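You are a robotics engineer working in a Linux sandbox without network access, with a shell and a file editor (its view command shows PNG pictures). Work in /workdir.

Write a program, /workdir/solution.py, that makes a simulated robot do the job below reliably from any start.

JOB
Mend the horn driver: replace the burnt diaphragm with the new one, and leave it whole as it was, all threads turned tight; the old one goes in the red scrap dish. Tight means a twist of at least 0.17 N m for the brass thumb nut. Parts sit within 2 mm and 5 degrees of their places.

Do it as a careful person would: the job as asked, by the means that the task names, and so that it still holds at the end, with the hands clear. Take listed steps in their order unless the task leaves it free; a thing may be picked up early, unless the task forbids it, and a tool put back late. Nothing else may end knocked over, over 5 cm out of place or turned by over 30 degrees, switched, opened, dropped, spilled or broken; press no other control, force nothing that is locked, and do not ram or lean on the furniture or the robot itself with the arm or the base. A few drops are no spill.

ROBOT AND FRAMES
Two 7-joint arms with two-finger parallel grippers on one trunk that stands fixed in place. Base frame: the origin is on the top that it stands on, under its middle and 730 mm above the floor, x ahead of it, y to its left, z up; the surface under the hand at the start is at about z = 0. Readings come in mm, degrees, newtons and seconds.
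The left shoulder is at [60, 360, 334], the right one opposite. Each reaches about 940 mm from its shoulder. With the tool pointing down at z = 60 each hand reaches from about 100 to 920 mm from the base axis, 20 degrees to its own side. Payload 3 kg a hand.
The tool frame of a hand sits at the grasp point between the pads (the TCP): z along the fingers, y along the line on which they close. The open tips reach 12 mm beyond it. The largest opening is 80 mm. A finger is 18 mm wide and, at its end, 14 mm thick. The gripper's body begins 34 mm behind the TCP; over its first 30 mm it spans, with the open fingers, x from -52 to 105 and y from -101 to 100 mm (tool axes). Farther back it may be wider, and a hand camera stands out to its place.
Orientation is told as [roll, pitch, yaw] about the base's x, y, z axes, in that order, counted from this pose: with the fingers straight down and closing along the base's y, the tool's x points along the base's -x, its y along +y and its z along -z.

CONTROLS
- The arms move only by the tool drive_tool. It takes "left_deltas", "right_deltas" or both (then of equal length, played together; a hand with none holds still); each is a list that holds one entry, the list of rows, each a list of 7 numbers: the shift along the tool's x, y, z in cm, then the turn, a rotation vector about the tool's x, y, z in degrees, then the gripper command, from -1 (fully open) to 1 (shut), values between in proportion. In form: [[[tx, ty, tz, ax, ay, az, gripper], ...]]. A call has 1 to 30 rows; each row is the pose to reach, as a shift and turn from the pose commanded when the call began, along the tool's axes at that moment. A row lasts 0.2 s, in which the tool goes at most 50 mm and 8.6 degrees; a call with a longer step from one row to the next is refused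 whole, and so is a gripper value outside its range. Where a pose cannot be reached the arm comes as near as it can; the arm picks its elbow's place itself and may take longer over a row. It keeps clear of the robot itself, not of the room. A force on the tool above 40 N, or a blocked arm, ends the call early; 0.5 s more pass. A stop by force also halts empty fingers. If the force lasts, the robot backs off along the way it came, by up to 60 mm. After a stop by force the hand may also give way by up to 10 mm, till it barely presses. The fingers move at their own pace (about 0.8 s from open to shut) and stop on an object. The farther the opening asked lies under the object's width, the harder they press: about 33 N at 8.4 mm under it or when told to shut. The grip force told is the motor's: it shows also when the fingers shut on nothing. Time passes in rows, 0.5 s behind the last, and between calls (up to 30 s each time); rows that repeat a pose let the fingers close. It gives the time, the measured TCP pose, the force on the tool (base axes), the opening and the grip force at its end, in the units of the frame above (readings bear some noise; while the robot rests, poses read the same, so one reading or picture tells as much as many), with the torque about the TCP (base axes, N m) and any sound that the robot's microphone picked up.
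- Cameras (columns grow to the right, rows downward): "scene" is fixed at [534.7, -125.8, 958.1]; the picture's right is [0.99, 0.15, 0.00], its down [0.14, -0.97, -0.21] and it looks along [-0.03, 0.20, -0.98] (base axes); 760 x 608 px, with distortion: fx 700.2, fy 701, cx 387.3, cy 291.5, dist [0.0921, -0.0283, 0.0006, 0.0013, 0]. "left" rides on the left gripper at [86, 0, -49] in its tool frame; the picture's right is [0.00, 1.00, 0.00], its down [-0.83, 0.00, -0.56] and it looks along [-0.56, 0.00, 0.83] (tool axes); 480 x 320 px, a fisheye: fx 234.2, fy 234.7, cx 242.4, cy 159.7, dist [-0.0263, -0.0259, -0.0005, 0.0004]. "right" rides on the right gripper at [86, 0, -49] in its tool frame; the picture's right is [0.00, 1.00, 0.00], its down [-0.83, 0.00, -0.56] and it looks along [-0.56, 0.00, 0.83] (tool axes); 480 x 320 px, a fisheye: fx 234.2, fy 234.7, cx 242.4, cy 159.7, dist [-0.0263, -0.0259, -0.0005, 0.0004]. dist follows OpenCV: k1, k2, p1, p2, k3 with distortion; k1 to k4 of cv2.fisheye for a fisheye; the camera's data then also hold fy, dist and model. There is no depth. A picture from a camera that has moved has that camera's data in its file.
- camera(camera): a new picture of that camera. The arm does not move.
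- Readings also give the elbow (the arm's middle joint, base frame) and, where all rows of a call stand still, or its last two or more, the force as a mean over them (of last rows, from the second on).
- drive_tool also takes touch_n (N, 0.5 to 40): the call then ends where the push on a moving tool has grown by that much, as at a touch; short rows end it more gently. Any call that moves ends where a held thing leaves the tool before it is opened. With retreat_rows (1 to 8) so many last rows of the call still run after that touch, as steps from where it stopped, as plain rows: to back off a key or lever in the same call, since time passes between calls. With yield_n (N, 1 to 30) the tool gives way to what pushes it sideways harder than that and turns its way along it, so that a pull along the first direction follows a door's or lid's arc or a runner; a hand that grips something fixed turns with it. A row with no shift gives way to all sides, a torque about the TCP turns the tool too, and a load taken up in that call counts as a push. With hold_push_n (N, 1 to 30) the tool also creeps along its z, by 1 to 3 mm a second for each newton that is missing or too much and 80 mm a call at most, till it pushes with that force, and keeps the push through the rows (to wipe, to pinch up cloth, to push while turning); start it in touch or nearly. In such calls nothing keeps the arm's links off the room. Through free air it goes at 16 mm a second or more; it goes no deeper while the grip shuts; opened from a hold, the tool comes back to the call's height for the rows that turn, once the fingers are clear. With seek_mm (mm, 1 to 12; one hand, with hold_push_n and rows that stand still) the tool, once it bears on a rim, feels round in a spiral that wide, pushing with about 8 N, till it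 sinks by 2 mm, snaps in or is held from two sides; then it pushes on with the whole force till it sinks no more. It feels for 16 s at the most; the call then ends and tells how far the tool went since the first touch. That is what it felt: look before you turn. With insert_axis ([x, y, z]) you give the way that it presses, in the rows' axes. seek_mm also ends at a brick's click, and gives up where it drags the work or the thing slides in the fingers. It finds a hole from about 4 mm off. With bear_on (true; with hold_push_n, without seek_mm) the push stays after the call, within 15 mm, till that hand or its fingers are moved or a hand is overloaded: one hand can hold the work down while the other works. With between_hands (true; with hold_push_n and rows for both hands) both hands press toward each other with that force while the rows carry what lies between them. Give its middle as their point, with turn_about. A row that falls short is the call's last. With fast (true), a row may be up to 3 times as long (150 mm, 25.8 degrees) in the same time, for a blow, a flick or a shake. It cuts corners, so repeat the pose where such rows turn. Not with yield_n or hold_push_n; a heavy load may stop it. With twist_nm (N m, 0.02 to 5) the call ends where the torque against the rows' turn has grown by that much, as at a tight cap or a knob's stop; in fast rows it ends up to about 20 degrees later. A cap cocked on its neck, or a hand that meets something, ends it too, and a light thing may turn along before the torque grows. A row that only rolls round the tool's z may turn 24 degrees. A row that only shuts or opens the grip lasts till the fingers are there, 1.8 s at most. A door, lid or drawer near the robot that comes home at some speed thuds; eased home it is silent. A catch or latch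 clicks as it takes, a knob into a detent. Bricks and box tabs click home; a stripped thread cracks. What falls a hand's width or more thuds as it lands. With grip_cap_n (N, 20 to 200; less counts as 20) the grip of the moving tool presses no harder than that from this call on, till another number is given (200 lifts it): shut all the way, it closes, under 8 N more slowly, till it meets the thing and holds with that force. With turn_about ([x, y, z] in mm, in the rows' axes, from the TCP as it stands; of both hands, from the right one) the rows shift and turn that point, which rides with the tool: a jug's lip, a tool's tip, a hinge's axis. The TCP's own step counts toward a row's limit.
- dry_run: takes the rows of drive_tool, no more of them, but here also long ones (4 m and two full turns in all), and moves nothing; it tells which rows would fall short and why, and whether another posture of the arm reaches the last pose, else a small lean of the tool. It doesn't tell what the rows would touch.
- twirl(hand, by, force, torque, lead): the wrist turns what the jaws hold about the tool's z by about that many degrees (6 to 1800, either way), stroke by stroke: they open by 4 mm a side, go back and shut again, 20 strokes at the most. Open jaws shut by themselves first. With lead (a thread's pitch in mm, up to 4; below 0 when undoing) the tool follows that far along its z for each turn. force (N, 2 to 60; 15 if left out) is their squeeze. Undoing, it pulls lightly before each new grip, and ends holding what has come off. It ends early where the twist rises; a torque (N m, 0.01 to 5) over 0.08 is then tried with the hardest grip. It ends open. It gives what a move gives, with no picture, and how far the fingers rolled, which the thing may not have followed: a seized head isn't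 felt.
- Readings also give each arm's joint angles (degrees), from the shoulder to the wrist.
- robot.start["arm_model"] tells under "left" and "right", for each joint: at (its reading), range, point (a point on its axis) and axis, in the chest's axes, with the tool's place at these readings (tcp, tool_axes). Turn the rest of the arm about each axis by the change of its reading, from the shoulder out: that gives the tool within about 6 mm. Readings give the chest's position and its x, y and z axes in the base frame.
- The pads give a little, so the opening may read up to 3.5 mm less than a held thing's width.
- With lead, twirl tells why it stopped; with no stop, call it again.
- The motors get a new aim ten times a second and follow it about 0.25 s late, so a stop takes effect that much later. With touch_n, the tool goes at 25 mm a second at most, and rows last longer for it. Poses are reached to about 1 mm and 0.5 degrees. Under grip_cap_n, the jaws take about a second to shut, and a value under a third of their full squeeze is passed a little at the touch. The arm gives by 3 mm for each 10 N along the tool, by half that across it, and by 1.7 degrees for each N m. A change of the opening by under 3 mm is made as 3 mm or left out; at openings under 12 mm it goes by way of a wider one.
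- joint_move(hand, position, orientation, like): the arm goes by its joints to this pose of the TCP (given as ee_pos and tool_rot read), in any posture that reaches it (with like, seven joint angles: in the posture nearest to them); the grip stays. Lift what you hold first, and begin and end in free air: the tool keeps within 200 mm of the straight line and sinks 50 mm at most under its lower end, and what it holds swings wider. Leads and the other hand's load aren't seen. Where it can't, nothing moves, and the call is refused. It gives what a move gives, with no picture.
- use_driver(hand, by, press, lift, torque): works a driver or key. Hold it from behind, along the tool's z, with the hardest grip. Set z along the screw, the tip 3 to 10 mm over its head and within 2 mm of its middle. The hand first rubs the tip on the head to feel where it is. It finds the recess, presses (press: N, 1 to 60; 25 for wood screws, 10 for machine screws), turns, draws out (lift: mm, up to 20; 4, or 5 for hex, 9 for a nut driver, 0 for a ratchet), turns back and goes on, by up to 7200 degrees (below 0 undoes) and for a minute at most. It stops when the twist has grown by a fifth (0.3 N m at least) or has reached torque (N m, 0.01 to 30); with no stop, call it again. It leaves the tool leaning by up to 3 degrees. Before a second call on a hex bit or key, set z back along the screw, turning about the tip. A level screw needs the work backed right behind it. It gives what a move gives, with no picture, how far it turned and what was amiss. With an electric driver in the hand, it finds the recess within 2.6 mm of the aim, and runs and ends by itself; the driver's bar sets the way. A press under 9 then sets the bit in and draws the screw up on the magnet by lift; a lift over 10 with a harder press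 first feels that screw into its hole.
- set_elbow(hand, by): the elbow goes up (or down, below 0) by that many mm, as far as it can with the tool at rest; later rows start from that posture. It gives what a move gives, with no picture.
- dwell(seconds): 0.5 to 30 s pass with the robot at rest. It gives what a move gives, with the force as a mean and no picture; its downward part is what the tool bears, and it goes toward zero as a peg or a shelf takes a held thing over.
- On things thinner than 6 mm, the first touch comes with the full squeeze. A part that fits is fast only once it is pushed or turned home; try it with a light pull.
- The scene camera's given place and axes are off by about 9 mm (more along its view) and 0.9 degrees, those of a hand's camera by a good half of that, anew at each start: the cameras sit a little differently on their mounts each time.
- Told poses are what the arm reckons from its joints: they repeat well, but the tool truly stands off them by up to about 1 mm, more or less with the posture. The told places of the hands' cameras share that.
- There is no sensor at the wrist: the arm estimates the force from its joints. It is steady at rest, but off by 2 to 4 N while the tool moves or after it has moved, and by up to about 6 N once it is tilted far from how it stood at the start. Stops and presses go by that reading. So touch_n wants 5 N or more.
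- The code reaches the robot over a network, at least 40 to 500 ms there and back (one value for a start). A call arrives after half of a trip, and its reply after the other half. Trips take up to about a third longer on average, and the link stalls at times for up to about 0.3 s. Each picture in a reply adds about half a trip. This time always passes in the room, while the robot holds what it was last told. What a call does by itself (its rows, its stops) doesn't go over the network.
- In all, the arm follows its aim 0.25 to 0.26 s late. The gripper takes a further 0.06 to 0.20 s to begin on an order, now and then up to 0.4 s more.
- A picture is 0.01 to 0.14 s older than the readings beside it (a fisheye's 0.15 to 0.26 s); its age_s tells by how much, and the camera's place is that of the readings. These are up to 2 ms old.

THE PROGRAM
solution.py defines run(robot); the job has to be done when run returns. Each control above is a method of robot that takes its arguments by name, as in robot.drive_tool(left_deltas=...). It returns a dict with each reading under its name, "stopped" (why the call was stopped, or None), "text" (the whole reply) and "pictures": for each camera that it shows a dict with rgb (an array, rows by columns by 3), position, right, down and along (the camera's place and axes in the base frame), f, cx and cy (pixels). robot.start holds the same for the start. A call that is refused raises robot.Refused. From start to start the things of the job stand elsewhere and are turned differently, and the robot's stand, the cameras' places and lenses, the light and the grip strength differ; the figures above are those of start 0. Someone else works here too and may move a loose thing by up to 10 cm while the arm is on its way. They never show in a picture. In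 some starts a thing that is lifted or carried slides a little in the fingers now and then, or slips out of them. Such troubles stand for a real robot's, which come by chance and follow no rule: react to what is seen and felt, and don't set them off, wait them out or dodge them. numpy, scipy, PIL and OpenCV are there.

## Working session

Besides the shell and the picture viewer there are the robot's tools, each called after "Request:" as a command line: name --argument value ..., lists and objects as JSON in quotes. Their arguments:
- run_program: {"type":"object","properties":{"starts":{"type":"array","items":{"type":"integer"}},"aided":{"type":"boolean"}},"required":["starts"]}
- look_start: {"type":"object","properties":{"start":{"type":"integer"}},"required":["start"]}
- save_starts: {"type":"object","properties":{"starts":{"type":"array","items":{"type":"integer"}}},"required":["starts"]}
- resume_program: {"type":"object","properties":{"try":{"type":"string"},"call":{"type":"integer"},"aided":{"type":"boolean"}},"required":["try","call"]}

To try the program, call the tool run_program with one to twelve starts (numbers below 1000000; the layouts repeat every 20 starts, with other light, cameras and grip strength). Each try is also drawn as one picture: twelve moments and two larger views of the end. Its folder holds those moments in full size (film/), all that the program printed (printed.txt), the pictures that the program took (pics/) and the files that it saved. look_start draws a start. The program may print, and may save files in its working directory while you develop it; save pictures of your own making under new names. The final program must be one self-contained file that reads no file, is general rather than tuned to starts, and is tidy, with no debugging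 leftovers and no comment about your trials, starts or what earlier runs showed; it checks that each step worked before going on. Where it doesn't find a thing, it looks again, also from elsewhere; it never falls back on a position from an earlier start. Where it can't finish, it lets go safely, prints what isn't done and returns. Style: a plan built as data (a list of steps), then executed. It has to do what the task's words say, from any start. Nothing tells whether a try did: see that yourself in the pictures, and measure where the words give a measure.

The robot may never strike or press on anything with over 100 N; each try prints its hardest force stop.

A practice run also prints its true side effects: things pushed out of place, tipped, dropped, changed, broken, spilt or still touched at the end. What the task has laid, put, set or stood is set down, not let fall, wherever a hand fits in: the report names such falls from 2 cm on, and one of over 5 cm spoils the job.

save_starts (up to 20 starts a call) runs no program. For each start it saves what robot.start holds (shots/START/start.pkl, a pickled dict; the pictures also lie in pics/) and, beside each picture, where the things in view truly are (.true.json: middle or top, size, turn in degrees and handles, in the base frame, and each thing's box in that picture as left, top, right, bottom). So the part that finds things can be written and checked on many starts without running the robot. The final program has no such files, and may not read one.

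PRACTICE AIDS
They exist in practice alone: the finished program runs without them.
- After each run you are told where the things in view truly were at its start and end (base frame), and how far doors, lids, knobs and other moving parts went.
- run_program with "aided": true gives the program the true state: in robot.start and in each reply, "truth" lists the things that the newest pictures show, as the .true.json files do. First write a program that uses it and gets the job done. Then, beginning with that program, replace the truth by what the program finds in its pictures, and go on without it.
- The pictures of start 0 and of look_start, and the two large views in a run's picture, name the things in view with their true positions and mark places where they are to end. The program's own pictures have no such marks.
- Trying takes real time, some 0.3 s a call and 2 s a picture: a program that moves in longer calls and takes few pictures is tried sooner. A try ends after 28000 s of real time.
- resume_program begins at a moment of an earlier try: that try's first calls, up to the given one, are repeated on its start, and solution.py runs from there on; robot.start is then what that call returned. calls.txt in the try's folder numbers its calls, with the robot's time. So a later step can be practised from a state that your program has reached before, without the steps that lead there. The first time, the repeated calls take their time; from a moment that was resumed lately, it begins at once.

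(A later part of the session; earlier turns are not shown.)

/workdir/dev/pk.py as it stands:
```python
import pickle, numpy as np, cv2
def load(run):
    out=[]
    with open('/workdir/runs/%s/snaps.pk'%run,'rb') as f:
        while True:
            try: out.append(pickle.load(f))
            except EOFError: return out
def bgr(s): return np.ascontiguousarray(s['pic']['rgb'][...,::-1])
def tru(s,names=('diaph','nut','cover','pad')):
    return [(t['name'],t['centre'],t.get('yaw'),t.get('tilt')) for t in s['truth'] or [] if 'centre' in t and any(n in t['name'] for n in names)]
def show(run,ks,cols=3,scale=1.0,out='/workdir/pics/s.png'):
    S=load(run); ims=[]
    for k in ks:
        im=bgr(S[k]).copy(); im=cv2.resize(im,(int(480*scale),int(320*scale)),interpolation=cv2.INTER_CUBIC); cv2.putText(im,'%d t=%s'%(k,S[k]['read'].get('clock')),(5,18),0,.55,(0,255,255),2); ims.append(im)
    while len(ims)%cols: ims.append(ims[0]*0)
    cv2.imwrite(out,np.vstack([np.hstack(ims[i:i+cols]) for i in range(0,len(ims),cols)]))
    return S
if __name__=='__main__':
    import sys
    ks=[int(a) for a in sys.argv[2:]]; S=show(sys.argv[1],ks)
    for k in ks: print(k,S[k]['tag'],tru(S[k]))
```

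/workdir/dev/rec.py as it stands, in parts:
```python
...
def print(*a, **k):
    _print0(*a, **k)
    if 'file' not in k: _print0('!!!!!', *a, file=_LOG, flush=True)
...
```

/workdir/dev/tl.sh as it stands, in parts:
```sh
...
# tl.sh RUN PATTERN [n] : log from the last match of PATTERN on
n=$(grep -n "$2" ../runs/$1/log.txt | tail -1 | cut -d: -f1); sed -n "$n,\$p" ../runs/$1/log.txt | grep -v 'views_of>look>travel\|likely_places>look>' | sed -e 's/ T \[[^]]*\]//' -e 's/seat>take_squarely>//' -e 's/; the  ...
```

Request:
run_program --starts '[212,213,214,215,216,217,218,219,223,224,226,230]' --aided true

```text
start 212: the program ran to its end; ended at 778 s after 312 calls; force stops 0; side effects: none; picture: runs/025_start212/film.png
truly, at the start (base frame, mm): new diaphragm middle [593.0, 3.0, 13.0], turned 78.0 degrees; driver cover middle [417.0, 7.0, 67.0], turned 45.0 degrees; brass thumb nut middle [390.0, -21.0, 86.0], turned 45.0 degrees; brass thumb nut middle [445.0, 35.0, 86.0], turned 45.0 degrees; red scrap dish top [510.0, 149.0, 13.0], turned 129.0 degrees; red scrap dish middle [510.0, 149.0, 20.0], turned 129.0 degrees; horn driver magnet middle [417.0, 7.0, 51.0], turned 45.0 degrees; horn driver leaflet middle [221.0, 213.0, 133.0], turned 36.0 degrees; driver repair board middle [421.0, 3.0, 8.0], turned 45.0 degrees; orange cloth middle [492.0, 518.0, 19.0], its own corners [[582.0, 475.0, 1.0], [563.0, 558.0, 1.0], [448.0, 513.0, 23.0], [507.0, 464.0, 1.0]], 22% lying open
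truly, at the end (base frame, mm): new diaphragm middle [593.0, 3.0, 13.0], turned 78.0 degrees; driver cover middle [417.0, 7.0, 67.0], turned 45.0 degrees; brass thumb nut middle [118.0, 6.0, 9.0], turned 8.0 degrees; brass thumb nut middle [445.0, 35.0, 86.0], turned 45.0 degrees; red scrap dish top [510.0, 149.0, 13.0], turned 129.0 degrees; red scrap dish middle [510.0, 149.0, 20.0], turned 129.0 degrees; horn driver magnet middle [417.0, 7.0, 51.0], turned 45.0 degrees; driver repair board middle [421.0, 4.0, 8.0], turned 45.0 degrees; orange cloth middle [492.0, 518.0, 19.0], its own corners [[582.0, 475.0, 1.0], [563.0, 558.0, 1.0], [448.0, 513.0, 23.0], [507.0, 464.0, 1.0]], 22% lying open; horn driver leaflet middle [221.0, 213.0, 133.0], turned 36.0 degrees
park near nut: the near nut slipped out of the fingers
park near nut: the near nut was not found
park near nut: the near nut was not found
park near nut: the near nut was not found
park near nut: the near nut was not found
park near nut: the near nut was not found
park near nut: the near nut was not found
park near nut: the near nut was not found
Not done: park near nut, unscrew far nut, park far nut, park cover, park felt pad, scrap burnt diaphragm, seat new diaphragm, seat felt pad, centre felt pad, seat cover, seat near nut, tighten near nut, seat far nut, tighten far nut, inspect burnt diaphragm

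start 213: the program ran to its end; ended at 1146 s after 487 calls; force stops 1, the hardest at 40 N; side effects: none; picture: runs/025_start213/film.png
truly, at the start (base frame, mm): new diaphragm middle [551.0, 25.0, 18.0], turned 90.0 degrees; driver cover middle [417.0, 7.0, 67.0], turned 45.0 degrees; brass thumb nut middle [390.0, -21.0, 86.0], turned 45.0 degrees; brass thumb nut middle [445.0, 35.0, 86.0], turned 45.0 degrees; red scrap dish top [575.0, 158.0, 13.0], turned 45.0 degrees; red scrap dish middle [575.0, 158.0, 20.0], turned 45.0 degrees; horn driver leaflet middle [210.0, 224.0, 133.0], turned 35.0 degrees; orange cloth middle [491.0, 519.0, 19.0], its own corners [[582.0, 476.0, 1.0], [563.0, 558.0, 1.0], [447.0, 513.0, 23.0], [507.0, 464.0, 1.0]], 22% lying open; horn driver magnet middle [417.0, 7.0, 51.0], turned 45.0 degrees; driver repair board middle [421.0, 4.0, 8.0], turned 45.0 degrees
truly, at the end (base frame, mm): new diaphragm middle [416.0, 6.0, 58.0], turned -30.0 degrees; driver cover middle [416.0, 6.0, 67.0], turned 44.0 degrees; brass thumb nut middle [388.0, -21.0, 86.0], turned -79.0 degrees; brass thumb nut middle [443.0, 34.0, 86.0], turned -79.0 degrees; burnt diaphragm middle [574.0, 158.0, 22.0], turned 46.0 degrees; red scrap dish top [573.0, 157.0, 13.0], turned 45.0 degrees; horn driver magnet middle [416.0, 6.0, 51.0], turned 45.0 degrees; driver repair board middle [419.0, 3.0, 8.0], turned 45.0 degrees; red scrap dish middle [573.0, 157.0, 20.0], turned 45.0 degrees; horn driver leaflet middle [210.0, 224.0, 133.0], turned 35.0 degrees; orange cloth middle [491.0, 519.0, 19.0], its own corners [[582.0, 476.0, 1.0], [563.0, 558.0, 1.0], [447.0, 513.0, 23.0], [507.0, 464.0, 1.0]], 22% lying open
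seat new diaphragm: the new diaphragm slipped out of the fingers
seat near nut: the near nut slipped out of the fingers
seat near nut: the near nut slipped out of the fingers
seat far nut: the far nut slipped out of the fingers
The horn driver is mended.

start 214: the program ran to its end; ended at 1099 s after 444 calls; force stops 0; side effects: none; picture: runs/025_start214/film.png
truly, at the start (base frame, mm): new diaphragm middle [628.0, 64.0, 18.0], turned 144.0 degrees; driver cover middle [417.0, 7.0, 67.0], turned 45.0 degrees; brass thumb nut middle [390.0, -21.0, 86.0], turned 45.0 degrees; brass thumb nut middle [445.0, 35.0, 86.0], turned 45.0 degrees; red scrap dish top [492.0, 151.0, 13.0], turned 77.0 degrees; orange cloth middle [491.0, 519.0, 19.0], its own corners [[582.0, 476.0, 1.0], [563.0, 558.0, 1.0], [447.0, 513.0, 23.0], [507.0, 464.0, 1.0]], 22% lying open; red scrap dish middle [492.0, 151.0, 20.0], turned 77.0 degrees; horn driver leaflet middle [270.0, 279.0, 133.0], turned 50.0 degrees; horn driver magnet middle [417.0, 7.0, 51.0], turned 45.0 degrees; driver repair board middle [421.0, 4.0, 8.0], turned 45.0 degrees
truly, at the end (base frame, mm): new diaphragm middle [417.0, 7.0, 58.0], turned 144.0 degrees; driver cover middle [417.0, 7.0, 67.0], turned 45.0 degrees; brass thumb nut middle [389.0, -20.0, 86.0], turned -84.0 degrees; brass thumb nut middle [445.0, 34.0, 86.0], turned 47.0 degrees; burnt diaphragm middle [492.0, 152.0, 22.0], turned 77.0 degrees; red scrap dish top [492.0, 151.0, 13.0], turned 77.0 degrees; horn driver magnet middle [417.0, 7.0, 51.0], turned 45.0 degrees; driver repair board middle [420.0, 3.0, 8.0], turned 45.0 degrees; red scrap dish middle [492.0, 151.0, 20.0], turned 77.0 degrees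; horn driver leaflet middle [270.0, 279.0, 133.0], turned 50.0 degrees; orange cloth middle [491.0, 519.0, 19.0], its own corners [[582.0, 476.0, 1.0], [563.0, 558.0, 1.0], [447.0, 513.0, 23.0], [507.0, 464.0, 1.0]], 22% lying open
park far nut: the far nut slipped out of the fingers
park far nut: the far nut slipped out of the fingers
seat cover: the cover slipped out of the fingers
The horn driver is mended.

start 215: the program ran to its end; ended at 412 s after 156 calls; force stops 0; side effects: none; picture: runs/025_start215/film.png
truly, at the start (base frame, mm): new diaphragm middle [637.0, 49.0, 13.0], turned 77.0 degrees; driver cover middle [417.0, 7.0, 67.0], turned 45.0 degrees; brass thumb nut middle [390.0, -21.0, 86.0], turned 45.0 degrees; brass thumb nut middle [445.0, 35.0, 86.0], turned 45.0 degrees; red scrap dish top [511.0, 152.0, 13.0], turned -143.0 degrees; horn driver magnet middle [417.0, 7.0, 51.0], turned 45.0 degrees; driver repair board middle [421.0, 3.0, 8.0], turned 45.0 degrees; red scrap dish middle [511.0, 152.0, 20.0], turned -143.0 degrees; orange cloth middle [492.0, 518.0, 19.0], its own corners [[582.0, 475.0, 1.0], [563.0, 558.0, 1.0], [448.0, 513.0, 23.0], [507.0, 464.0, 1.0]], 22% lying open; horn driver leaflet middle [238.0, 261.0, 133.0], turned 36.0 degrees
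truly, at the end (base frame, mm): new diaphragm middle [636.0, 48.0, 10.0], turned 80.0 degrees; driver cover middle [410.0, 7.0, 67.0], turned 45.0 degrees; brass thumb nut middle [366.0, -164.0, 16.0], turned -61.0 degrees; brass thumb nut middle [447.0, 11.0, 68.0], turned 107.0 degrees; red scrap dish top [505.0, 152.0, 13.0], turned -143.0 degrees; horn driver magnet middle [411.0, 7.0, 51.0], turned 45.0 degrees; driver repair board middle [415.0, 3.0, 8.0], turned 45.0 degrees; red scrap dish middle [505.0, 152.0, 20.0], turned -143.0 degrees; horn driver leaflet middle [238.0, 261.0, 133.0], turned 36.0 degrees; orange cloth middle [492.0, 518.0, 19.0], its own corners [[582.0, 475.0, 1.0], [563.0, 558.0, 1.0], [448.0, 513.0, 23.0], [507.0, 464.0, 1.0]], 22% lying open
park far nut: the far nut slipped out of the fingers
park far nut: the fingers met something on the way to the far nut
park far nut: the fingers met something on the way to the far nut
park far nut: the fingers met something on the way to the far nut
park far nut: the fingers met something on the way to the far nut
park far nut: the fingers met something on the way to the far nut
park far nut: the fingers met something on the way to the far nut
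park far nut: the hand did not get where it was sent
Not done: park far nut, park cover, park felt pad, scrap burnt diaphragm, seat new diaphragm, seat felt pad, centre felt pad, seat cover, seat near nut, tighten near nut, seat far nut, tighten far nut, inspect burnt diaphragm

start 216: the program ran to its end; ended at 1068 s after 464 calls; force stops 0; side effects: none; picture: runs/025_start216/film.png
truly, at the start (base frame, mm): new diaphragm middle [642.0, 51.0, 13.0], turned 108.0 degrees; driver cover middle [417.0, 7.0, 67.0], turned 45.0 degrees; brass thumb nut middle [390.0, -21.0, 86.0], turned 45.0 degrees; brass thumb nut middle [445.0, 35.0, 86.0], turned 45.0 degrees; red scrap dish top [542.0, 146.0, 13.0], turned -70.0 degrees; red scrap dish middle [542.0, 146.0, 20.0], turned -70.0 degrees; orange cloth middle [492.0, 518.0, 19.0], its own corners [[582.0, 475.0, 1.0], [563.0, 558.0, 1.0], [448.0, 513.0, 23.0], [507.0, 464.0, 1.0]], 22% lying open; horn driver leaflet middle [260.0, 248.0, 133.0], turned 57.0 degrees; horn driver magnet middle [417.0, 7.0, 51.0], turned 45.0 degrees; driver repair board middle [421.0, 3.0, 8.0], turned 45.0 degrees
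truly, at the end (base frame, mm): new diaphragm middle [418.0, 6.0, 58.0], turned -161.0 degrees; driver cover middle [418.0, 6.0, 67.0], turned 44.0 degrees; brass thumb nut middle [390.0, -21.0, 86.0], turned -78.0 degrees; brass thumb nut middle [446.0, 34.0, 86.0], turned -80.0 degrees; burnt diaphragm middle [543.0, 146.0, 22.0], turned 111.0 degrees; red scrap dish top [542.0, 145.0, 13.0], turned -70.0 degrees; horn driver magnet middle [418.0, 7.0, 51.0], turned 44.0 degrees; driver repair board middle [421.0, 3.0, 8.0], turned 45.0 degrees; red scrap dish middle [542.0, 145.0, 20.0], turned -70.0 degrees; horn driver leaflet middle [260.0, 248.0, 133.0], turned 57.0 degrees; orange cloth middle [492.0, 518.0, 19.0], its own corners [[582.0, 475.0, 1.0], [563.0, 558.0, 1.0], [448.0, 513.0, 23.0], [507.0, 464.0, 1.0]], 22% lying open
park near nut: the near nut has slid down or bears on something
park cover: the cover slipped out of the fingers
park cover: the cover slipped out of the fingers
scrap burnt diaphragm: the burnt diaphragm slipped out of the fingers
The horn driver is mended.

start 217: the program ran to its end; ended at 1147 s after 475 calls; force stops 0; side effects: none; picture: runs/025_start217/film.png
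truly, at the start (base frame, mm): new diaphragm middle [641.0, 51.0, 13.0], turned -118.0 degrees; driver cover middle [417.0, 7.0, 67.0], turned 45.0 degrees; brass thumb nut middle [390.0, -21.0, 86.0], turned 45.0 degrees; brass thumb nut middle [445.0, 35.0, 86.0], turned 45.0 degrees; red scrap dish top [575.0, 158.0, 13.0], turned 45.0 degrees; red scrap dish middle [575.0, 158.0, 20.0], turned 45.0 degrees; horn driver magnet middle [417.0, 7.0, 51.0], turned 45.0 degrees; driver repair board middle [421.0, 4.0, 8.0], turned 45.0 degrees; orange cloth middle [491.0, 519.0, 19.0], its own corners [[582.0, 476.0, 1.0], [563.0, 558.0, 1.0], [447.0, 513.0, 23.0], [507.0, 464.0, 1.0]], 22% lying open; horn driver leaflet middle [224.0, 227.0, 133.0], turned 47.0 degrees
truly, at the end (base frame, mm): new diaphragm middle [419.0, 6.0, 58.0], turned 169.0 degrees; driver cover middle [419.0, 5.0, 67.0], turned 44.0 degrees; brass thumb nut middle [391.0, -21.0, 86.0], turned -79.0 degrees; brass thumb nut middle [446.0, 33.0, 86.0], turned -77.0 degrees; burnt diaphragm middle [577.0, 156.0, 22.0], turned 45.0 degrees; red scrap dish top [576.0, 157.0, 13.0], turned 45.0 degrees; horn driver magnet middle [418.0, 6.0, 51.0], turned 44.0 degrees; driver repair board middle [422.0, 2.0, 8.0], turned 45.0 degrees; red scrap dish middle [576.0, 157.0, 20.0], turned 45.0 degrees; horn driver leaflet middle [224.0, 227.0, 133.0], turned 47.0 degrees; orange cloth middle [491.0, 519.0, 19.0], its own corners [[582.0, 476.0, 1.0], [563.0, 558.0, 1.0], [447.0, 513.0, 23.0], [507.0, 464.0, 1.0]], 22% lying open
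seat new diaphragm: the new diaphragm slipped out of the fingers
seat new diaphragm: the new diaphragm slipped out of the fingers
The horn driver is mended.

start 218: the program ran to its end; ended at 1595 s after 715 calls; force stops 0; side effects: none; picture: runs/025_start218/film.png
truly, at the start (base frame, mm): new diaphragm middle [541.0, 60.0, 19.0], turned 45.0 degrees; driver cover middle [417.0, 7.0, 67.0], turned 45.0 degrees; brass thumb nut middle [390.0, -21.0, 86.0], turned 45.0 degrees; brass thumb nut middle [445.0, 35.0, 86.0], turned 45.0 degrees; red scrap dish top [575.0, 158.0, 13.0], turned 45.0 degrees; horn driver leaflet middle [277.0, 283.0, 133.0], turned 57.0 degrees; red scrap dish middle [575.0, 158.0, 20.0], turned 45.0 degrees; orange cloth middle [492.0, 518.0, 19.0], its own corners [[582.0, 475.0, 1.0], [563.0, 558.0, 1.0], [448.0, 513.0, 23.0], [507.0, 464.0, 1.0]], 22% lying open; horn driver magnet middle [417.0, 7.0, 51.0], turned 45.0 degrees
truly, at the end (base frame, mm): new diaphragm middle [418.0, 7.0, 58.0], turned -89.0 degrees; driver cover middle [418.0, 8.0, 67.0], turned 44.0 degrees; brass thumb nut middle [390.0, -20.0, 86.0], turned 98.0 degrees; brass thumb nut middle [446.0, 35.0, 86.0], turned 42.0 degrees; burnt diaphragm middle [577.0, 158.0, 22.0], turned 43.0 degrees; red scrap dish top [576.0, 158.0, 13.0], turned 45.0 degrees; horn driver magnet middle [418.0, 7.0, 51.0], turned 44.0 degrees; driver repair board middle [421.0, 4.0, 8.0], turned 45.0 degrees; red scrap dish middle [576.0, 158.0, 20.0], turned 45.0 degrees; horn driver leaflet middle [277.0, 284.0, 133.0], turned 57.0 degrees; orange cloth middle [492.0, 518.0, 19.0], its own corners [[582.0, 475.0, 1.0], [563.0, 558.0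, 1.0], [448.0, 513.0, 23.0], [507.0, 464.0, 1.0]], 22% lying open
park near nut: the near nut slipped out of the fingers
park far nut: the far nut slipped out of the fingers
scrap burnt diaphragm: the burnt diaphragm slipped out of the fingers
seat cover: the cover slipped out of the fingers
seat cover: the cover slipped out of the fingers
seat cover: the cover is no longer where it was
seat near nut: the near nut slipped out of the fingers
The horn driver is mended.

start 219: the program ran to its end; ended at 1201 s after 522 calls; force stops 0; side effects: none; picture: runs/025_start219/film.png
truly, at the start (base frame, mm): new diaphragm middle [573.0, 20.0, 18.0], turned 124.0 degrees; driver cover middle [417.0, 7.0, 67.0], turned 45.0 degrees; brass thumb nut middle [390.0, -21.0, 86.0], turned 45.0 degrees; brass thumb nut middle [445.0, 35.0, 86.0], turned 45.0 degrees; red scrap dish top [575.0, 158.0, 13.0], turned 45.0 degrees; horn driver leaflet middle [237.0, 233.0, 133.0], turned 61.0 degrees; red scrap dish middle [575.0, 158.0, 20.0], turned 45.0 degrees; orange cloth middle [491.0, 519.0, 19.0], its own corners [[582.0, 476.0, 1.0], [563.0, 558.0, 1.0], [447.0, 513.0, 23.0], [507.0, 464.0, 1.0]], 22% lying open; horn driver magnet middle [417.0, 7.0, 51.0], turned 45.0 degrees; driver repair board middle [421.0, 4.0, 8.0], turned 45.0 degrees
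truly, at the end (base frame, mm): new diaphragm middle [415.0, 8.0, 58.0], turned 19.0 degrees; driver cover middle [414.0, 8.0, 67.0], turned 45.0 degrees; brass thumb nut middle [388.0, -20.0, 86.0], turned -78.0 degrees; brass thumb nut middle [443.0, 35.0, 86.0], turned -138.0 degrees; burnt diaphragm middle [574.0, 158.0, 22.0], turned 45.0 degrees; red scrap dish top [573.0, 158.0, 13.0], turned 45.0 degrees; horn driver magnet middle [415.0, 7.0, 51.0], turned 45.0 degrees; driver repair board middle [419.0, 4.0, 8.0], turned 45.0 degrees; horn driver leaflet middle [237.0, 233.0, 133.0], turned 61.0 degrees; red scrap dish middle [573.0, 158.0, 20.0], turned 45.0 degrees; orange cloth middle [491.0, 519.0, 19.0], its own corners [[582.0, 476.0, 1.0], [563.0, 558.0, 1.0], [447.0, 513.0, 23.0], [507.0, 464.0, 1.0]], 22% lying open
park felt pad: the felt pad slipped out of the fingers
park felt pad: the felt pad is no longer where it was
seat new diaphragm: the new diaphragm slipped out of the fingers
seat far nut: the far nut slipped out of the fingers
seat far nut: the far nut slipped out of the fingers
seat far nut: the far nut slipped out of the fingers
The horn driver is mended.

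start 223: the program ran to its end; ended at 1401 s after 646 calls; force stops 0; side effects: none; picture: runs/025_start223/film.png
truly, at the start (base frame, mm): new diaphragm middle [582.0, 19.0, 18.0], turned 65.0 degrees; driver cover middle [417.0, 7.0, 67.0], turned 45.0 degrees; brass thumb nut middle [390.0, -21.0, 86.0], turned 45.0 degrees; brass thumb nut middle [445.0, 35.0, 86.0], turned 45.0 degrees; red scrap dish top [509.0, 144.0, 13.0], turned -145.0 degrees; red scrap dish middle [509.0, 144.0, 20.0], turned -145.0 degrees; horn driver magnet middle [417.0, 7.0, 51.0], turned 45.0 degrees; orange cloth middle [492.0, 518.0, 19.0], its own corners [[582.0, 475.0, 1.0], [563.0, 558.0, 1.0], [448.0, 513.0, 23.0], [507.0, 464.0, 1.0]], 22% lying open; driver repair board middle [421.0, 3.0, 8.0], turned 45.0 degrees; horn driver leaflet middle [247.0, 231.0, 133.0], turned 33.0 degrees
truly, at the end (base frame, mm): new diaphragm middle [418.0, 6.0, 58.0], turned 94.0 degrees; driver cover middle [418.0, 6.0, 67.0], turned 45.0 degrees; brass thumb nut middle [390.0, -21.0, 86.0], turned 67.0 degrees; brass thumb nut middle [445.0, 34.0, 86.0], turned -78.0 degrees; burnt diaphragm middle [510.0, 144.0, 22.0], turned 35.0 degrees; red scrap dish top [509.0, 144.0, 13.0], turned -145.0 degrees; horn driver magnet middle [417.0, 6.0, 51.0], turned 45.0 degrees; driver repair board middle [421.0, 3.0, 8.0], turned 45.0 degrees; red scrap dish middle [509.0, 144.0, 20.0], turned -145.0 degrees; horn driver leaflet middle [247.0, 231.0, 133.0], turned 33.0 degrees; orange cloth middle [492.0, 518.0, 19.0], its own corners [[582.0, 475.0, 1.0], [563.0, 558.0, 1.0], [448.0, 513.0, 23.0], [507.0, 464.0, 1.0]], 22% lying open
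seat cover: the cover is no longer where it was
seat near nut: the near nut slipped out of the fingers
seat near nut: the near nut slipped out of the fingers
seat near nut: the near nut slipped out of the fingers
seat near nut: the near nut slipped out of the fingers
seat near nut: the near nut slipped out of the fingers
The horn driver is mended.

start 224: the program ran to its end; ended at 1039 s after 466 calls; force stops 0; side effects: none; picture: runs/025_start224/film.png
truly, at the start (base frame, mm): new diaphragm middle [593.0, 27.0, 18.0], turned 54.0 degrees; driver cover middle [417.0, 7.0, 67.0], turned 45.0 degrees; brass thumb nut middle [390.0, -21.0, 86.0], turned 45.0 degrees; brass thumb nut middle [445.0, 35.0, 86.0], turned 45.0 degrees; red scrap dish top [575.0, 158.0, 13.0], turned 45.0 degrees; red scrap dish middle [575.0, 158.0, 20.0], turned 45.0 degrees; orange cloth middle [491.0, 519.0, 19.0], its own corners [[582.0, 476.0, 1.0], [563.0, 558.0, 1.0], [447.0, 513.0, 23.0], [507.0, 464.0, 1.0]], 22% lying open; horn driver magnet middle [417.0, 7.0, 51.0], turned 45.0 degrees; horn driver leaflet middle [227.0, 229.0, 133.0], turned 40.0 degrees
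truly, at the end (base frame, mm): new diaphragm middle [418.0, 6.0, 58.0], turned -45.0 degrees; driver cover middle [418.0, 6.0, 67.0], turned 44.0 degrees; brass thumb nut middle [390.0, -21.0, 86.0], turned -77.0 degrees; brass thumb nut middle [446.0, 34.0, 86.0], turned -77.0 degrees; burnt diaphragm middle [576.0, 158.0, 22.0], turned 45.0 degrees; red scrap dish top [576.0, 157.0, 13.0], turned 45.0 degrees; horn driver magnet middle [418.0, 6.0, 51.0], turned 44.0 degrees; driver repair board middle [421.0, 3.0, 8.0], turned 45.0 degrees; red scrap dish middle [576.0, 157.0, 20.0], turned 45.0 degrees; horn driver leaflet middle [227.0, 229.0, 133.0], turned 40.0 degrees; orange cloth middle [491.0, 519.0, 19.0], its own corners [[582.0, 476.0, 1.0], [563.0, 558.0, 1.0], [447.0, 513.0, 23.0], [507.0, 464.0, 1.0]], 22% lying open
seat new diaphragm: the new diaphragm slipped out of the fingers
The horn driver is mended.

start 226: the program ran to its end; ended at 1063 s after 417 calls; force stops 0; side effects: none; picture: runs/025_start226/film.png
truly, at the start (base frame, mm): new diaphragm middle [618.0, 13.0, 9.0], turned -175.0 degrees; driver cover middle [417.0, 7.0, 67.0], turned 45.0 degrees; brass thumb nut middle [390.0, -21.0, 86.0], turned 45.0 degrees; brass thumb nut middle [445.0, 35.0, 86.0], turned 45.0 degrees; red scrap dish top [575.0, 158.0, 13.0], turned 45.0 degrees; red scrap dish middle [575.0, 158.0, 20.0], turned 45.0 degrees; horn driver magnet middle [417.0, 7.0, 51.0], turned 45.0 degrees; driver repair board middle [421.0, 3.0, 8.0], turned 45.0 degrees; horn driver leaflet middle [201.0, 218.0, 133.0], turned 45.0 degrees; orange cloth middle [492.0, 518.0, 19.0], its own corners [[582.0, 475.0, 1.0], [563.0,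 558.0, 1.0], [448.0, 513.0, 23.0], [507.0, 464.0, 1.0]], 22% lying open
truly, at the end (base frame, mm): new diaphragm middle [415.0, 7.0, 58.0], turned -100.0 degrees; driver cover middle [415.0, 7.0, 67.0], turned 45.0 degrees; brass thumb nut middle [387.0, -21.0, 86.0], turned -102.0 degrees; brass thumb nut middle [443.0, 34.0, 86.0], turned -93.0 degrees; burnt diaphragm middle [573.0, 157.0, 22.0], turned 44.0 degrees; red scrap dish top [573.0, 157.0, 13.0], turned 45.0 degrees; horn driver magnet middle [415.0, 7.0, 51.0], turned 45.0 degrees; driver repair board middle [419.0, 3.0, 8.0], turned 45.0 degrees; red scrap dish middle [573.0, 157.0, 20.0], turned 45.0 degrees; horn driver leaflet middle [201.0, 218.0, 133.0], turned 45.0 degrees; orange cloth middle [492.0, 518.0, 19.0], its own corners [[582.0, 475.0, 1.0], [563.0, 558.0, 1.0], [448.0, 513.0, 23.0], [507.0, 464.0, 1.0]], 22% lying open
scrap burnt diaphragm: the burnt diaphragm slipped out of the fingers
The horn driver is mended.

start 230: the program ran to its end; ended at 1099 s after 492 calls; force stops 0; side effects: none; picture: runs/025_start230/film.png
truly, at the start (base frame, mm): new diaphragm middle [617.0, 47.0, 18.0], turned -121.0 degrees; driver cover middle [417.0, 7.0, 67.0], turned 45.0 degrees; brass thumb nut middle [390.0, -21.0, 86.0], turned 45.0 degrees; brass thumb nut middle [445.0, 35.0, 86.0], turned 45.0 degrees; red scrap dish top [543.0, 157.0, 13.0], turned 113.0 degrees; red scrap dish middle [543.0, 157.0, 20.0], turned 113.0 degrees; horn driver magnet middle [417.0, 7.0, 51.0], turned 45.0 degrees; driver repair board middle [421.0, 3.0, 8.0], turned 45.0 degrees; horn driver leaflet middle [187.0, 195.0, 133.0], turned 44.0 degrees; orange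 cloth middle [492.0, 518.0, 19.0], its own corners [[582.0, 475.0, 1.0], [563.0, 558.0, 1.0], [448.0, 513.0, 23.0], [507.0, 464.0, 1.0]], 22% lying open
truly, at the end (base frame, mm): new diaphragm middle [418.0, 7.0, 58.0], turned -121.0 degrees; driver cover middle [418.0, 6.0, 67.0], turned 45.0 degrees; brass thumb nut middle [390.0, -21.0, 86.0], turned -79.0 degrees; brass thumb nut middle [446.0, 34.0, 86.0], turned -81.0 degrees; burnt diaphragm middle [545.0, 157.0, 22.0], turned 114.0 degrees; red scrap dish top [544.0, 156.0, 13.0], turned 113.0 degrees; horn driver magnet middle [418.0, 6.0, 51.0], turned 45.0 degrees; driver repair board middle [421.0, 3.0, 8.0], turned 45.0 degrees; red scrap dish middle [544.0, 156.0, 20.0], turned 113.0 degrees; horn driver leaflet middle [187.0, 195.0, 133.0], turned 44.0 degrees; orange cloth middle [492.0, 518.0, 19.0], its own corners [[582.0, 475.0, 1.0], [563.0, 558.0, 1.0], [448.0, 513.0, 23.0], [507.0, 464.0, 1.0]], 22% lying open
park felt pad: the felt pad slipped out of the fingers
park felt pad: the felt pad slipped out of the fingers
seat felt pad: the felt pad is no longer where it was
seat far nut: the far nut slipped out of the fingers
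The horn driver is mended.
```

```bash
cd /workdir/dev; grep -c '#### DROP' ../runs/025_*/log.txt | tr '\n' ' '; echo; grep 'DROP' ../runs/025_start212/log.txt; awk '/#### DROP/,0' ../runs/025_start215/log.txt | grep -v 'views_of>look>travel' | sed -e 's/ T \[[^]]*\]//' -e 's/; the commanded pose.*//' -e 's/_move>move>move/mv/' -e 's/_find>find>search/F/' -e 's/the force on the tool changed.*/touch/' | cut -c1-190 | head -90
```

```text
../runs/025_start212/log.txt:1 ../runs/025_start213/log.txt:4 ../runs/025_start214/log.txt:2 ../runs/025_start215/log.txt:1 ../runs/025_start216/log.txt:2 ../runs/025_start217/log.txt:2 ../runs/025_start218/log.txt:6 ../runs/025_start219/log.txt:5 ../runs/025_start223/log.txt:5 ../runs/025_start224/log.txt:1 ../runs/025_start226/log.txt:1 ../runs/025_start230/log.txt:3 
#### DROP near nut [-42.4, -3.8, 134.3]
#### DROP far nut [18.8, -15.2, 134.7]
73 t 211.1 park>lay_aside>bare_places>look_before>look>travel>_move 7  [438.0, -8.5, 135.3] [0.0, -0.1, 176.5] F [-1.1, -0.6, 1.9] op 34.6 0.1 j [131, -50, 46, -100]  
74 t 213.5 park>lay_aside>bare_places>look_before>look>travel>_move>jaws 1  [437.9, -8.4, 135.4] [0.0, -0.1, 176.6] F [-0.6, -0.3, 1.5] op 0.0 12.6 j [131, -50, 46, -100]  
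!!!!! park far nut: the far nut slipped out of the fingers
75 t 214.8 recover>jaws 1  [437.8, -8.4, 135.4] [0.0, -0.1, 176.6] F [-0.5, -0.4, 1.6] op 11.9 0.0 j [131, -50, 46, -100]  
77 PIC 16 park>F>views_of>look>snap
79 PIC 17 park>F>views_of>look>snap
    FOUND s=0.63 c=0.69 far nut  [449.0, 11.5, 65.9, 176.6, -15.1, 70.8] | err [1.5, 0.9, 0.0] true [454.0, 12.0, 68.0] yaw 107.0 tilt 90
80 t 231.7 park>take>reach_for>travel>mv 20  [474.8, 17.0, 134.5] [15.1, -29.3, 163.5] F [-1.8, -0.5, 1.0] op 39.9 0.1 j [97, -31, 84, -106]  
81 t 232.9 park>take>reach_for>travel>mv 3  [475.8, 17.5, 134.5] [8.6, -35.1, 177.1] F [-3.2, -0.5, 0.6] op 39.9 0.1 j [94, -32, 88, -117]  
82 t 235.3 park>take>reach_for>travel>mv 9 {'touch_n': 10} [476.0, 17.6, 94.7] [8.7, -35.1, 177.1] F [-3.0, -0.2, -0.2] op 39.9 0.2 j [93, -34, 86, -118]  
83 PIC 18 park>take>reach_for>snap
84 t 237.7 park>take>reach_for>mv 7 {'touch_n': 8} [467.4, 14.5, 78.1] [8.6, -34.8, 176.7] F [-0.2, -1.1, 0.7] op 39.9 0.1 j [96, -35, 83, -117] STOP stopped in row 7 (right hand): touch
85 t 239.2 park>take>reach_for>mv 8 {'touch_n': 6} [467.3, 13.6, 77.4] [8.6, -34.8, 176.6] F [-1.2, 0.2, 1.1] op 39.9 0.1 j [96, -35, 83, -117] STOP stopped in row 4 (right hand): touch
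!!!!! park far nut: the fingers met something on the way to the far nut
86 t 240.2 recover>jaws 1  [466.4, 15.0, 78.1] [8.6, -34.8, 176.7] F [-1.6, -0.5, 1.2] op 52.1 0.0 j [96, -35, 83, -117]  
87 t 241.8 recover>rise>mv 5  [466.7, 14.8, 135.5] [8.6, -34.7, 176.6] F [-1.8, -0.9, 1.7] op 52.1 0.0 j [97, -31, 86, -117]  
89 PIC 19 park>F>views_of>look>snap
91 PIC 20 park>F>views_of>look>snap
    FOUND s=0.67 c=1.00 far nut  [447.2, 10.4, 67.7, 176.6, -27.2, 86.0] | err [-0.1, 0.5, -0.3] true [454.0, 12.0, 68.0] yaw 107.0 tilt 90
92 t 264.0 park>take>reach_for>travel>mv 20  [465.9, 17.5, 135.8] [7.1, -21.7, 178.7] F [-2.2, -0.3, 0.9] op 40.3 0.0 j [106, -40, 77, -112]  
93 t 264.9 park>take>reach_for>travel>mv 1  [465.8, 17.5, 135.7] [7.2, -21.7, 178.4] F [-2.2, -0.4, 0.9] op 40.3 0.1 j [106, -40, 77, -112]  
94 t 267.3 park>take>reach_for>travel>mv 9 {'touch_n': 10} [465.9, 17.5, 96.6] [7.2, -21.7, 178.4] F [-1.9, 0.5, 2.6] op 40.3 0.1 j [106, -44, 74, -111]  
95 PIC 21 park>take>reach_for>snap
96 t 269.0 park>take>reach_for>mv 7 {'touch_n': 8} [463.2, 16.6, 89.7] [7.1, -21.8, 178.4] F [0.0, -1.1, 1.8] op 40.3 0.2 j [106, -44, 73, -111] STOP stopped in row 5 (right hand): touch
97 t 270.4 park>take>reach_for>mv 16 {'touch_n': 6} [463.2, 16.6, 89.7] [6.9, -21.7, 178.4] F [0.4, -0.7, 2.0] op 40.3 0.1 j [106, -44, 73, -111] STOP stopped in row 4 (right hand): touch
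!!!!! park far nut: the fingers met something on the way to the far nut
98 t 271.4 recover>jaws 1  [463.4, 16.3, 89.8] [7.4, -21.7, 178.7] F [-1.9, 0.1, 0.0] op 52.5 0.0 j [106, -44, 74, -111]  
99 t 273.0 recover>rise>mv 5  [463.4, 16.3, 134.8] [7.4, -21.7, 178.7] F [-1.2, -0.5, 0.5] op 52.5 0.2 j [106, -40, 77, -112]  
101 PIC 22 park>F>views_of>look>snap
103 PIC 23 park>F>views_of>look>snap
    FOUND s=0.67 c=0.97 far nut  [447.2, 10.6, 67.3, 176.6, -26.2, 86.0] | err [-0.1, 0.6, -0.7] true [454.0, 12.0, 68.0] yaw 107.0 tilt 90
104 t 288.9 park>take>reach_for>travel>mv 13  [476.8, 20.0, 135.4] [-16.8, 42.3, -6.4] F [-3.2, -1.1, 0.5] op 39.9 0.2 j [83, -10, 96, 50]  
105 t 291.5 park>take>reach_for>travel>mv 10 {'touch_n': 10} [476.9, 19.5, 90.5] [-16.7, 42.3, -6.4] F [-2.3, -1.9, 0.2] op 39.9 0.0 j [83, -11, 92, 49]  
106 PIC 24 park>take>reach_for>snap
107 t 293.6 park>take>reach_for>mv 7 {'touch_n': 8} [468.9, 15.1, 78.6] [-17.2, 41.8, -7.2] F [-2.4, -1.4, 0.8] op 39.9 0.0 j [86, -11, 89, 49] STOP stopped in row 7 (right hand): touch
108 t 295.5 park>take>reach_for>mv 10 {'touch_n': 6} [467.1, 14.3, 76.3] [-16.4, 41.8, -7.2] F [-1.0, -0.1, 0.6] op 39.9 0.0 j [87, -11, 88, 49] STOP stopped in row 6 (right hand): touch
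!!!!! park far nut: the fingers met something on the way to the far nut
109 t 296.5 recover>jaws 1  [466.1, 14.9, 76.6] [-16.4, 42.2, -6.8] F [-0.2, -0.1, 0.8] op 52.1 0.6 j [87, -11, 89, 49]  
110 t 298.1 recover>rise>mv 5  [466.2, 15.1, 135.3] [-16.4, 42.3, -6.7] F [-3.0, -2.0, 0.9] op 52.1 0.1 j [87, -8, 93, 49]  
113 PIC 25 park>F>views_of>look>snap
115 PIC 26 park>F>views_of>look>snap
    FOUND s=0.70 c=0.99 far nut  [445.9, 10.3, 68.1, 176.6, -26.3, 85.7] | err [0.6, 0.3, 0.1] true [452.0, 12.0, 68.0] yaw 107.0 tilt 90
116 t 320.3 park>take>reach_for>travel>mv 20  [464.3, 16.7, 135.4] [7.2, -21.8, 179.3] F [-0.8, -0.2, 1.1] op 40.3 0.0 j [106, -46, 80, -109]  
117 t 321.1 park>take>reach_for>travel>mv 1  [464.4, 16.6, 135.4] [7.3, -21.7, 179.1] F [-0.8, 0.1, 0.9] op 40.3 0.2 j [106, -46, 80, -109]  
118 t 323.6 park>take>reach_for>travel>mv 9 {'touch_n': 10} [463.5, 16.9, 97.1] [7.3, -21.7, 179.1] F [-1.3, 0.3, 1.0] op 40.3 0.1 j [106, -48, 77, -109]  
119 PIC 27 park>take>reach_for>snap
120 t 325.3 park>take>reach_for>mv 7 {'touch_n': 8} [461.2, 16.2, 90.4] [7.2, -21.8, 179.1] F [-1.3, -0.6, 0.1] op 40.3 0.0 j [106, -48, 76, -109] STOP stopped in row 4 (right hand): touch
121 t 326.6 park>take>reach_for>mv 16 {'touch_n': 6} [461.3, 16.0, 90.4] [7.2, -21.8, 179.1] F [-0.7, -1.4, 1.9] op 40.3 0.1 j [106, -48, 76, -109] STOP stopped in row 3 (right hand): touch
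!!!!! park far nut: the fingers met something on the way to the far nut
122 t 327.6 recover>jaws 1  [461.3, 16.0, 90.4] [7.2, -21.8, 179.1] F [-1.7, 1.7, 1.6] op 52.5 0.1 j [106, -48, 76, -109]  
123 t 329.0 recover>rise>mv 4  [461.4, 15.8, 134.4] [7.2, -21.7, 179.1] F [-2.2, -0.4, 0.6] op 52.5 0.0 j [106, -45, 79, -110]  
125 PIC 28 park>F>views_of>look>snap
127 PIC 29 park>F>views_of>look>snap
    FOUND s=0.63 c=0.99 far nut  [445.5, 10.4, 67.8, 176.6, -27.4, 85.6] | err [0.1, 0.5, -0.1] true [452.0, 12.0, 68.0] yaw 107.0 tilt 90
128 t 344.2 park>take>reach_for>travel>mv 13  [474.6, 19.6, 135.0] [-17.2, 42.3, -7.4] F [-3.6, -0.4, 0.2] op 39.9 0.0 j [84, -13, 96, 52]  
129 t 346.9 park>take>reach_for>travel>mv 10 {'touch_n': 10} [474.4, 19.6, 90.5] [-17.1, 42.2, -7.3] F [-2.9, -1.7, 2.5] op 39.9 0.1 j [83, -15, 92, 52]  
130 PIC 30 park>take>reach_for>snap
131 t 349.0 park>take>reach_for>mv 7 {'touch_n': 8} [467.0, 16.2, 80.1] [-17.0, 41.9, -7.6] F [0.4, -0.9, 0.9] op 39.9 0.0 j [86, -15, 90, 52] STOP stopped in row 6 (right hand): touch
132 t 350.8 park>take>reach_for>mv 11 {'touch_n': 6} [464.5, 15.4, 78.0] [-17.0, 42.3, -7.2] F [-1.7, 0.0, 2.2] op 39.9 0.0 j [86, -15, 90, 52] STOP stopped in row 6 (right hand): touch
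!!!!! park far nut: the fingers met something on the way to the far nut
133 t 351.8 recover>jaws 1  [463.5, 15.7, 79.3] [-17.0, 42.4, -6.6] F [-2.4, -0.8, 0.5] op 52.1 0.0 j [86, -15, 90, 52]  
134 t 353.5 recover>rise>mv 5  [463.4, 16.1, 136.0] [-17.0, 42.4, -6.6] F [-4.2, -0.7, 0.4] op 52.1 0.0 j [87, -12, 94, 52]  
137 PIC 31 park>F>views_of>look>snap
139 PIC 32 park>F>views_of>look>snap
    FOUND s=0.57 c=1.00 far nut  [442.4, 10.5, 67.9, 176.6, -27.2, 86.4] | err [0.1, 0.6, -0.2] true [449.0, 12.0, 68.0] yaw 107.0 tilt 90
140 t 374.1 park>take>reach_for>travel>mv 13  [471.7, 21.1, 136.2] [-17.6, 42.7, -6.8] F [-2.8, -1.3, 1.3] op 39.9 0.1 j [83, -17, 98, 55]  
141 t 376.7 park>take>reach_for>travel>mv 10 {'touch_n': 10} [471.7, 20.5, 91.4] [-17.5, 42.7, -6.7] F [-3.4, -0.9, 1.0] op 39.9 0.0 j [83, -19, 94, 54]  
142 PIC 33 park>take>reach_for>snap
143 t 378.8 park>take>reach_for>mv 7 {'touch_n': 8} [463.3, 17.5, 81.8] [-17.3, 42.4, -6.9] F [-2.8, -0.7, 1.7] op 39.9 0.1 j [86, -18, 91, 54] STOP stopped in row 6 (right hand): touch
144 t 380.5 park>take>reach_for>mv 12 {'touch_n': 6} [462.2, 17.0, 79.6] [-17.3, 42.3, -7.0] F [-1.4, 0.6, 0.3] op 40.3 0.6 j [86, -18, 91, 54] STOP stopped in row 5 (right hand): touch
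!!!!! park far nut: the fingers met something on the way to the far nut
145 t 381.5 recover>jaws 1  [461.0, 17.3, 80.5] [-17.3, 42.3, -7.0] F [-3.4, -0.1, 0.8] op 52.1 0.0 j [87, -18, 91, 54]  
146 t 383.1 recover>rise>mv 5  [461.7, 17.0, 136.1] [-17.2, 42.7, -7.0] F [-2.7, -0.7, 0.9] op 52.1 0.0 j [87, -15, 95, 55]  
149 PIC 34 park>F>views_of>look>snap
151 PIC 35 park>F>views_of>look>snap
    FOUND s=0.60 c=0.98 far nut  [440.7, 9.4, 68.2, 176.6, -25.7, 86.7] | err [0.4, 0.4, 0.1] true [447.0, 11.0, 68.0] yaw 107.0 tilt 90
152 t 406.2 park>take>reach_for>travel>mv 20  [448.6, 12.0, 135.7] [-0.2, -0.3, -157.9] F [0.1, 0.5, 0.8] op 40.3 0.1 j [124, -71, 67, -115]  
153 t 407.2 park>take>reach_for>travel>mv 2  [448.5, 11.3, 135.9] [-0.2, -0.3, -150.2] F [0.2, -0.4, 0.5] op 40.3 0.0 j [124, -72, 68, -123]  
154 t 409.6 park>take>reach_for>travel>mv 9 {'touch_n': 10} [447.2, 11.6, 103.9] [-0.3, -0.4, -150.3] F [-0.2, 0.0, 0.9] op 40.3 0.1 j [124, -74, 65, -122] STOP stopped in row 9 (right hand)
!!!!! park far nut: the hand did not get where it was sent
155 t 410.6 let_go>recover>jaws 1  [447.1, 11.6, 103.9] [-0.2, -0.4, -150.3] F [-0.3, -0.1, -0.2] op 52.5 0.1 j [124, -74, 65, -122]  
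156 t 412.0 let_go>recover>rise>mv 4  [447.4, 12.0, 134.8] [-0.2, -0.4, -150.3] F [-0.6, 0.0, 0.2] op 52.5 0.1 j [124, -71, 67, -123]  
!!!!! Not done: park far nut, park cover, park felt pad, scrap burnt diaphragm, seat new diaphragm, seat felt pad, centre felt pad, seat cover, seat near nut, tighten near nut, seat far nut,
```

```bash
cd /workdir/dev; python3 - <<'E'
import pk,cv2,numpy as np
a=pk.load('025_start215'); b=pk.load('025_start212')
ims=[pk.bgr(a[k]) for k in (16,17,18)]+[pk.bgr(s) for s in b if 'likely' in s['tag']][:6]
cv2.imwrite('/workdir/pics/s.png',np.vstack([np.hstack(ims[i:i+3]) for i in (0,3,6)]))
for s in b[7:22]: print(s['k'],s['tag'][-40:],s['read']['right_ee_pos'],s['read']['right_tool_rot'],[t for t in pk.tru(s,('nut',))])
E
```

```text
7 rew>_find>find>search>views_of>look>snap [359.8, -12.8, 135.2] [0.1, 0.1, 165.0] [('brass thumb nut', [390.0, -21.0, 86.0], 45.0, 0), ('brass thumb nut', [445.0, 35.0, 86.0], 45.0, 0)]
8 rew>_find>find>search>views_of>look>snap [410.5, 1.1, 134.6] [0.1, 0.2, 44.9] [('brass thumb nut', [390.0, -21.0, 86.0], 45.0, 0), ('brass thumb nut', [445.0, 35.0, 86.0], 45.0, 0)]
9 unscrew>reach_for>snap [389.4, -20.6, 121.7] [0.2, 0.0, 14.8] [('brass thumb nut', [390.0, -21.0, 86.0], 45.0, 0), ('brass thumb nut', [445.0, 35.0, 86.0], 45.0, 0)]
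10 ark>_find>find>search>views_of>look>snap [360.3, -33.0, 134.9] [0.1, 0.1, 164.6] [('brass thumb nut', [118.0, 6.0, 9.0], 8.0, 26), ('brass thumb nut', [445.0, 35.0, 86.0], 45.0, 0)]
11 ark>_find>find>search>views_of>look>snap [410.9, -19.4, 134.5] [0.3, 0.1, 44.7] [('brass thumb nut', [118.0, 6.0, 9.0], 8.0, 26), ('brass thumb nut', [445.0, 35.0, 86.0], 45.0, 0)]
12 find>find>search>likely_places>look>snap [416.7, 6.2, 229.8] [0.3, 0.1, 44.8] [('brass thumb nut', [118.0, 6.0, 9.0], 8.0, 26), ('brass thumb nut', [445.0, 35.0, 86.0], 45.0, 0)]
13 ark>_find>find>search>views_of>look>snap [449.5, 75.8, 134.8] [0.1, 0.0, 165.0] [('brass thumb nut', [118.0, 6.0, 9.0], 8.0, 26), ('brass thumb nut', [445.0, 35.0, 86.0], 45.0, 0)]
14 ark>_find>find>search>views_of>look>snap [499.4, 88.3, 134.7] [0.3, 0.0, 44.8] [('brass thumb nut', [118.0, 6.0, 9.0], 8.0, 26), ('brass thumb nut', [445.0, 35.0, 86.0], 45.0, 0)]
15 find>find>search>likely_places>look>snap [416.4, 6.5, 229.3] [0.0, 0.0, -135.0] [('brass thumb nut', [118.0, 6.0, 9.0], 8.0, 26), ('brass thumb nut', [445.0, 35.0, 86.0], 45.0, 0)]
16 ark>_find>find>search>views_of>look>snap [401.1, 29.5, 134.4] [-0.1, -0.3, 164.9] [('brass thumb nut', [118.0, 6.0, 9.0], 8.0, 26), ('brass thumb nut', [445.0, 35.0, 86.0], 45.0, 0)]
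17 ark>_find>find>search>views_of>look>snap [451.3, 42.8, 134.6] [0.3, -0.1, 44.9] [('brass thumb nut', [118.0, 6.0, 9.0], 8.0, 26), ('brass thumb nut', [445.0, 35.0, 86.0], 45.0, 0)]
18 find>find>search>likely_places>look>snap [366.7, -128.0, 230.1] [0.3, -0.1, 45.0] [('brass thumb nut', [118.0, 6.0, 9.0], 8.0, 26), ('brass thumb nut', [445.0, 35.0, 86.0], 45.0, 0)]
19 find>find>search>likely_places>look>snap [579.5, 83.5, 229.8] [0.3, 0.0, 45.0] [('brass thumb nut', [118.0, 6.0, 9.0], 8.0, 26), ('brass thumb nut', [445.0, 35.0, 86.0], 45.0, 0)]
20 find>find>search>likely_places>look>snap [579.6, 83.8, 229.9] [0.1, 0.0, -135.0] [('brass thumb nut', [118.0, 6.0, 9.0], 8.0, 26), ('brass thumb nut', [445.0, 35.0, 86.0], 45.0, 0)]
21 ark>_find>find>search>views_of>look>snap [337.3, -2.5, 134.7] [0.0, -0.2, 164.6] [('brass thumb nut', [118.0, 6.0, 9.0], 8.0, 26), ('brass thumb nut', [445.0, 35.0, 86.0], 45.0, 0)]
```

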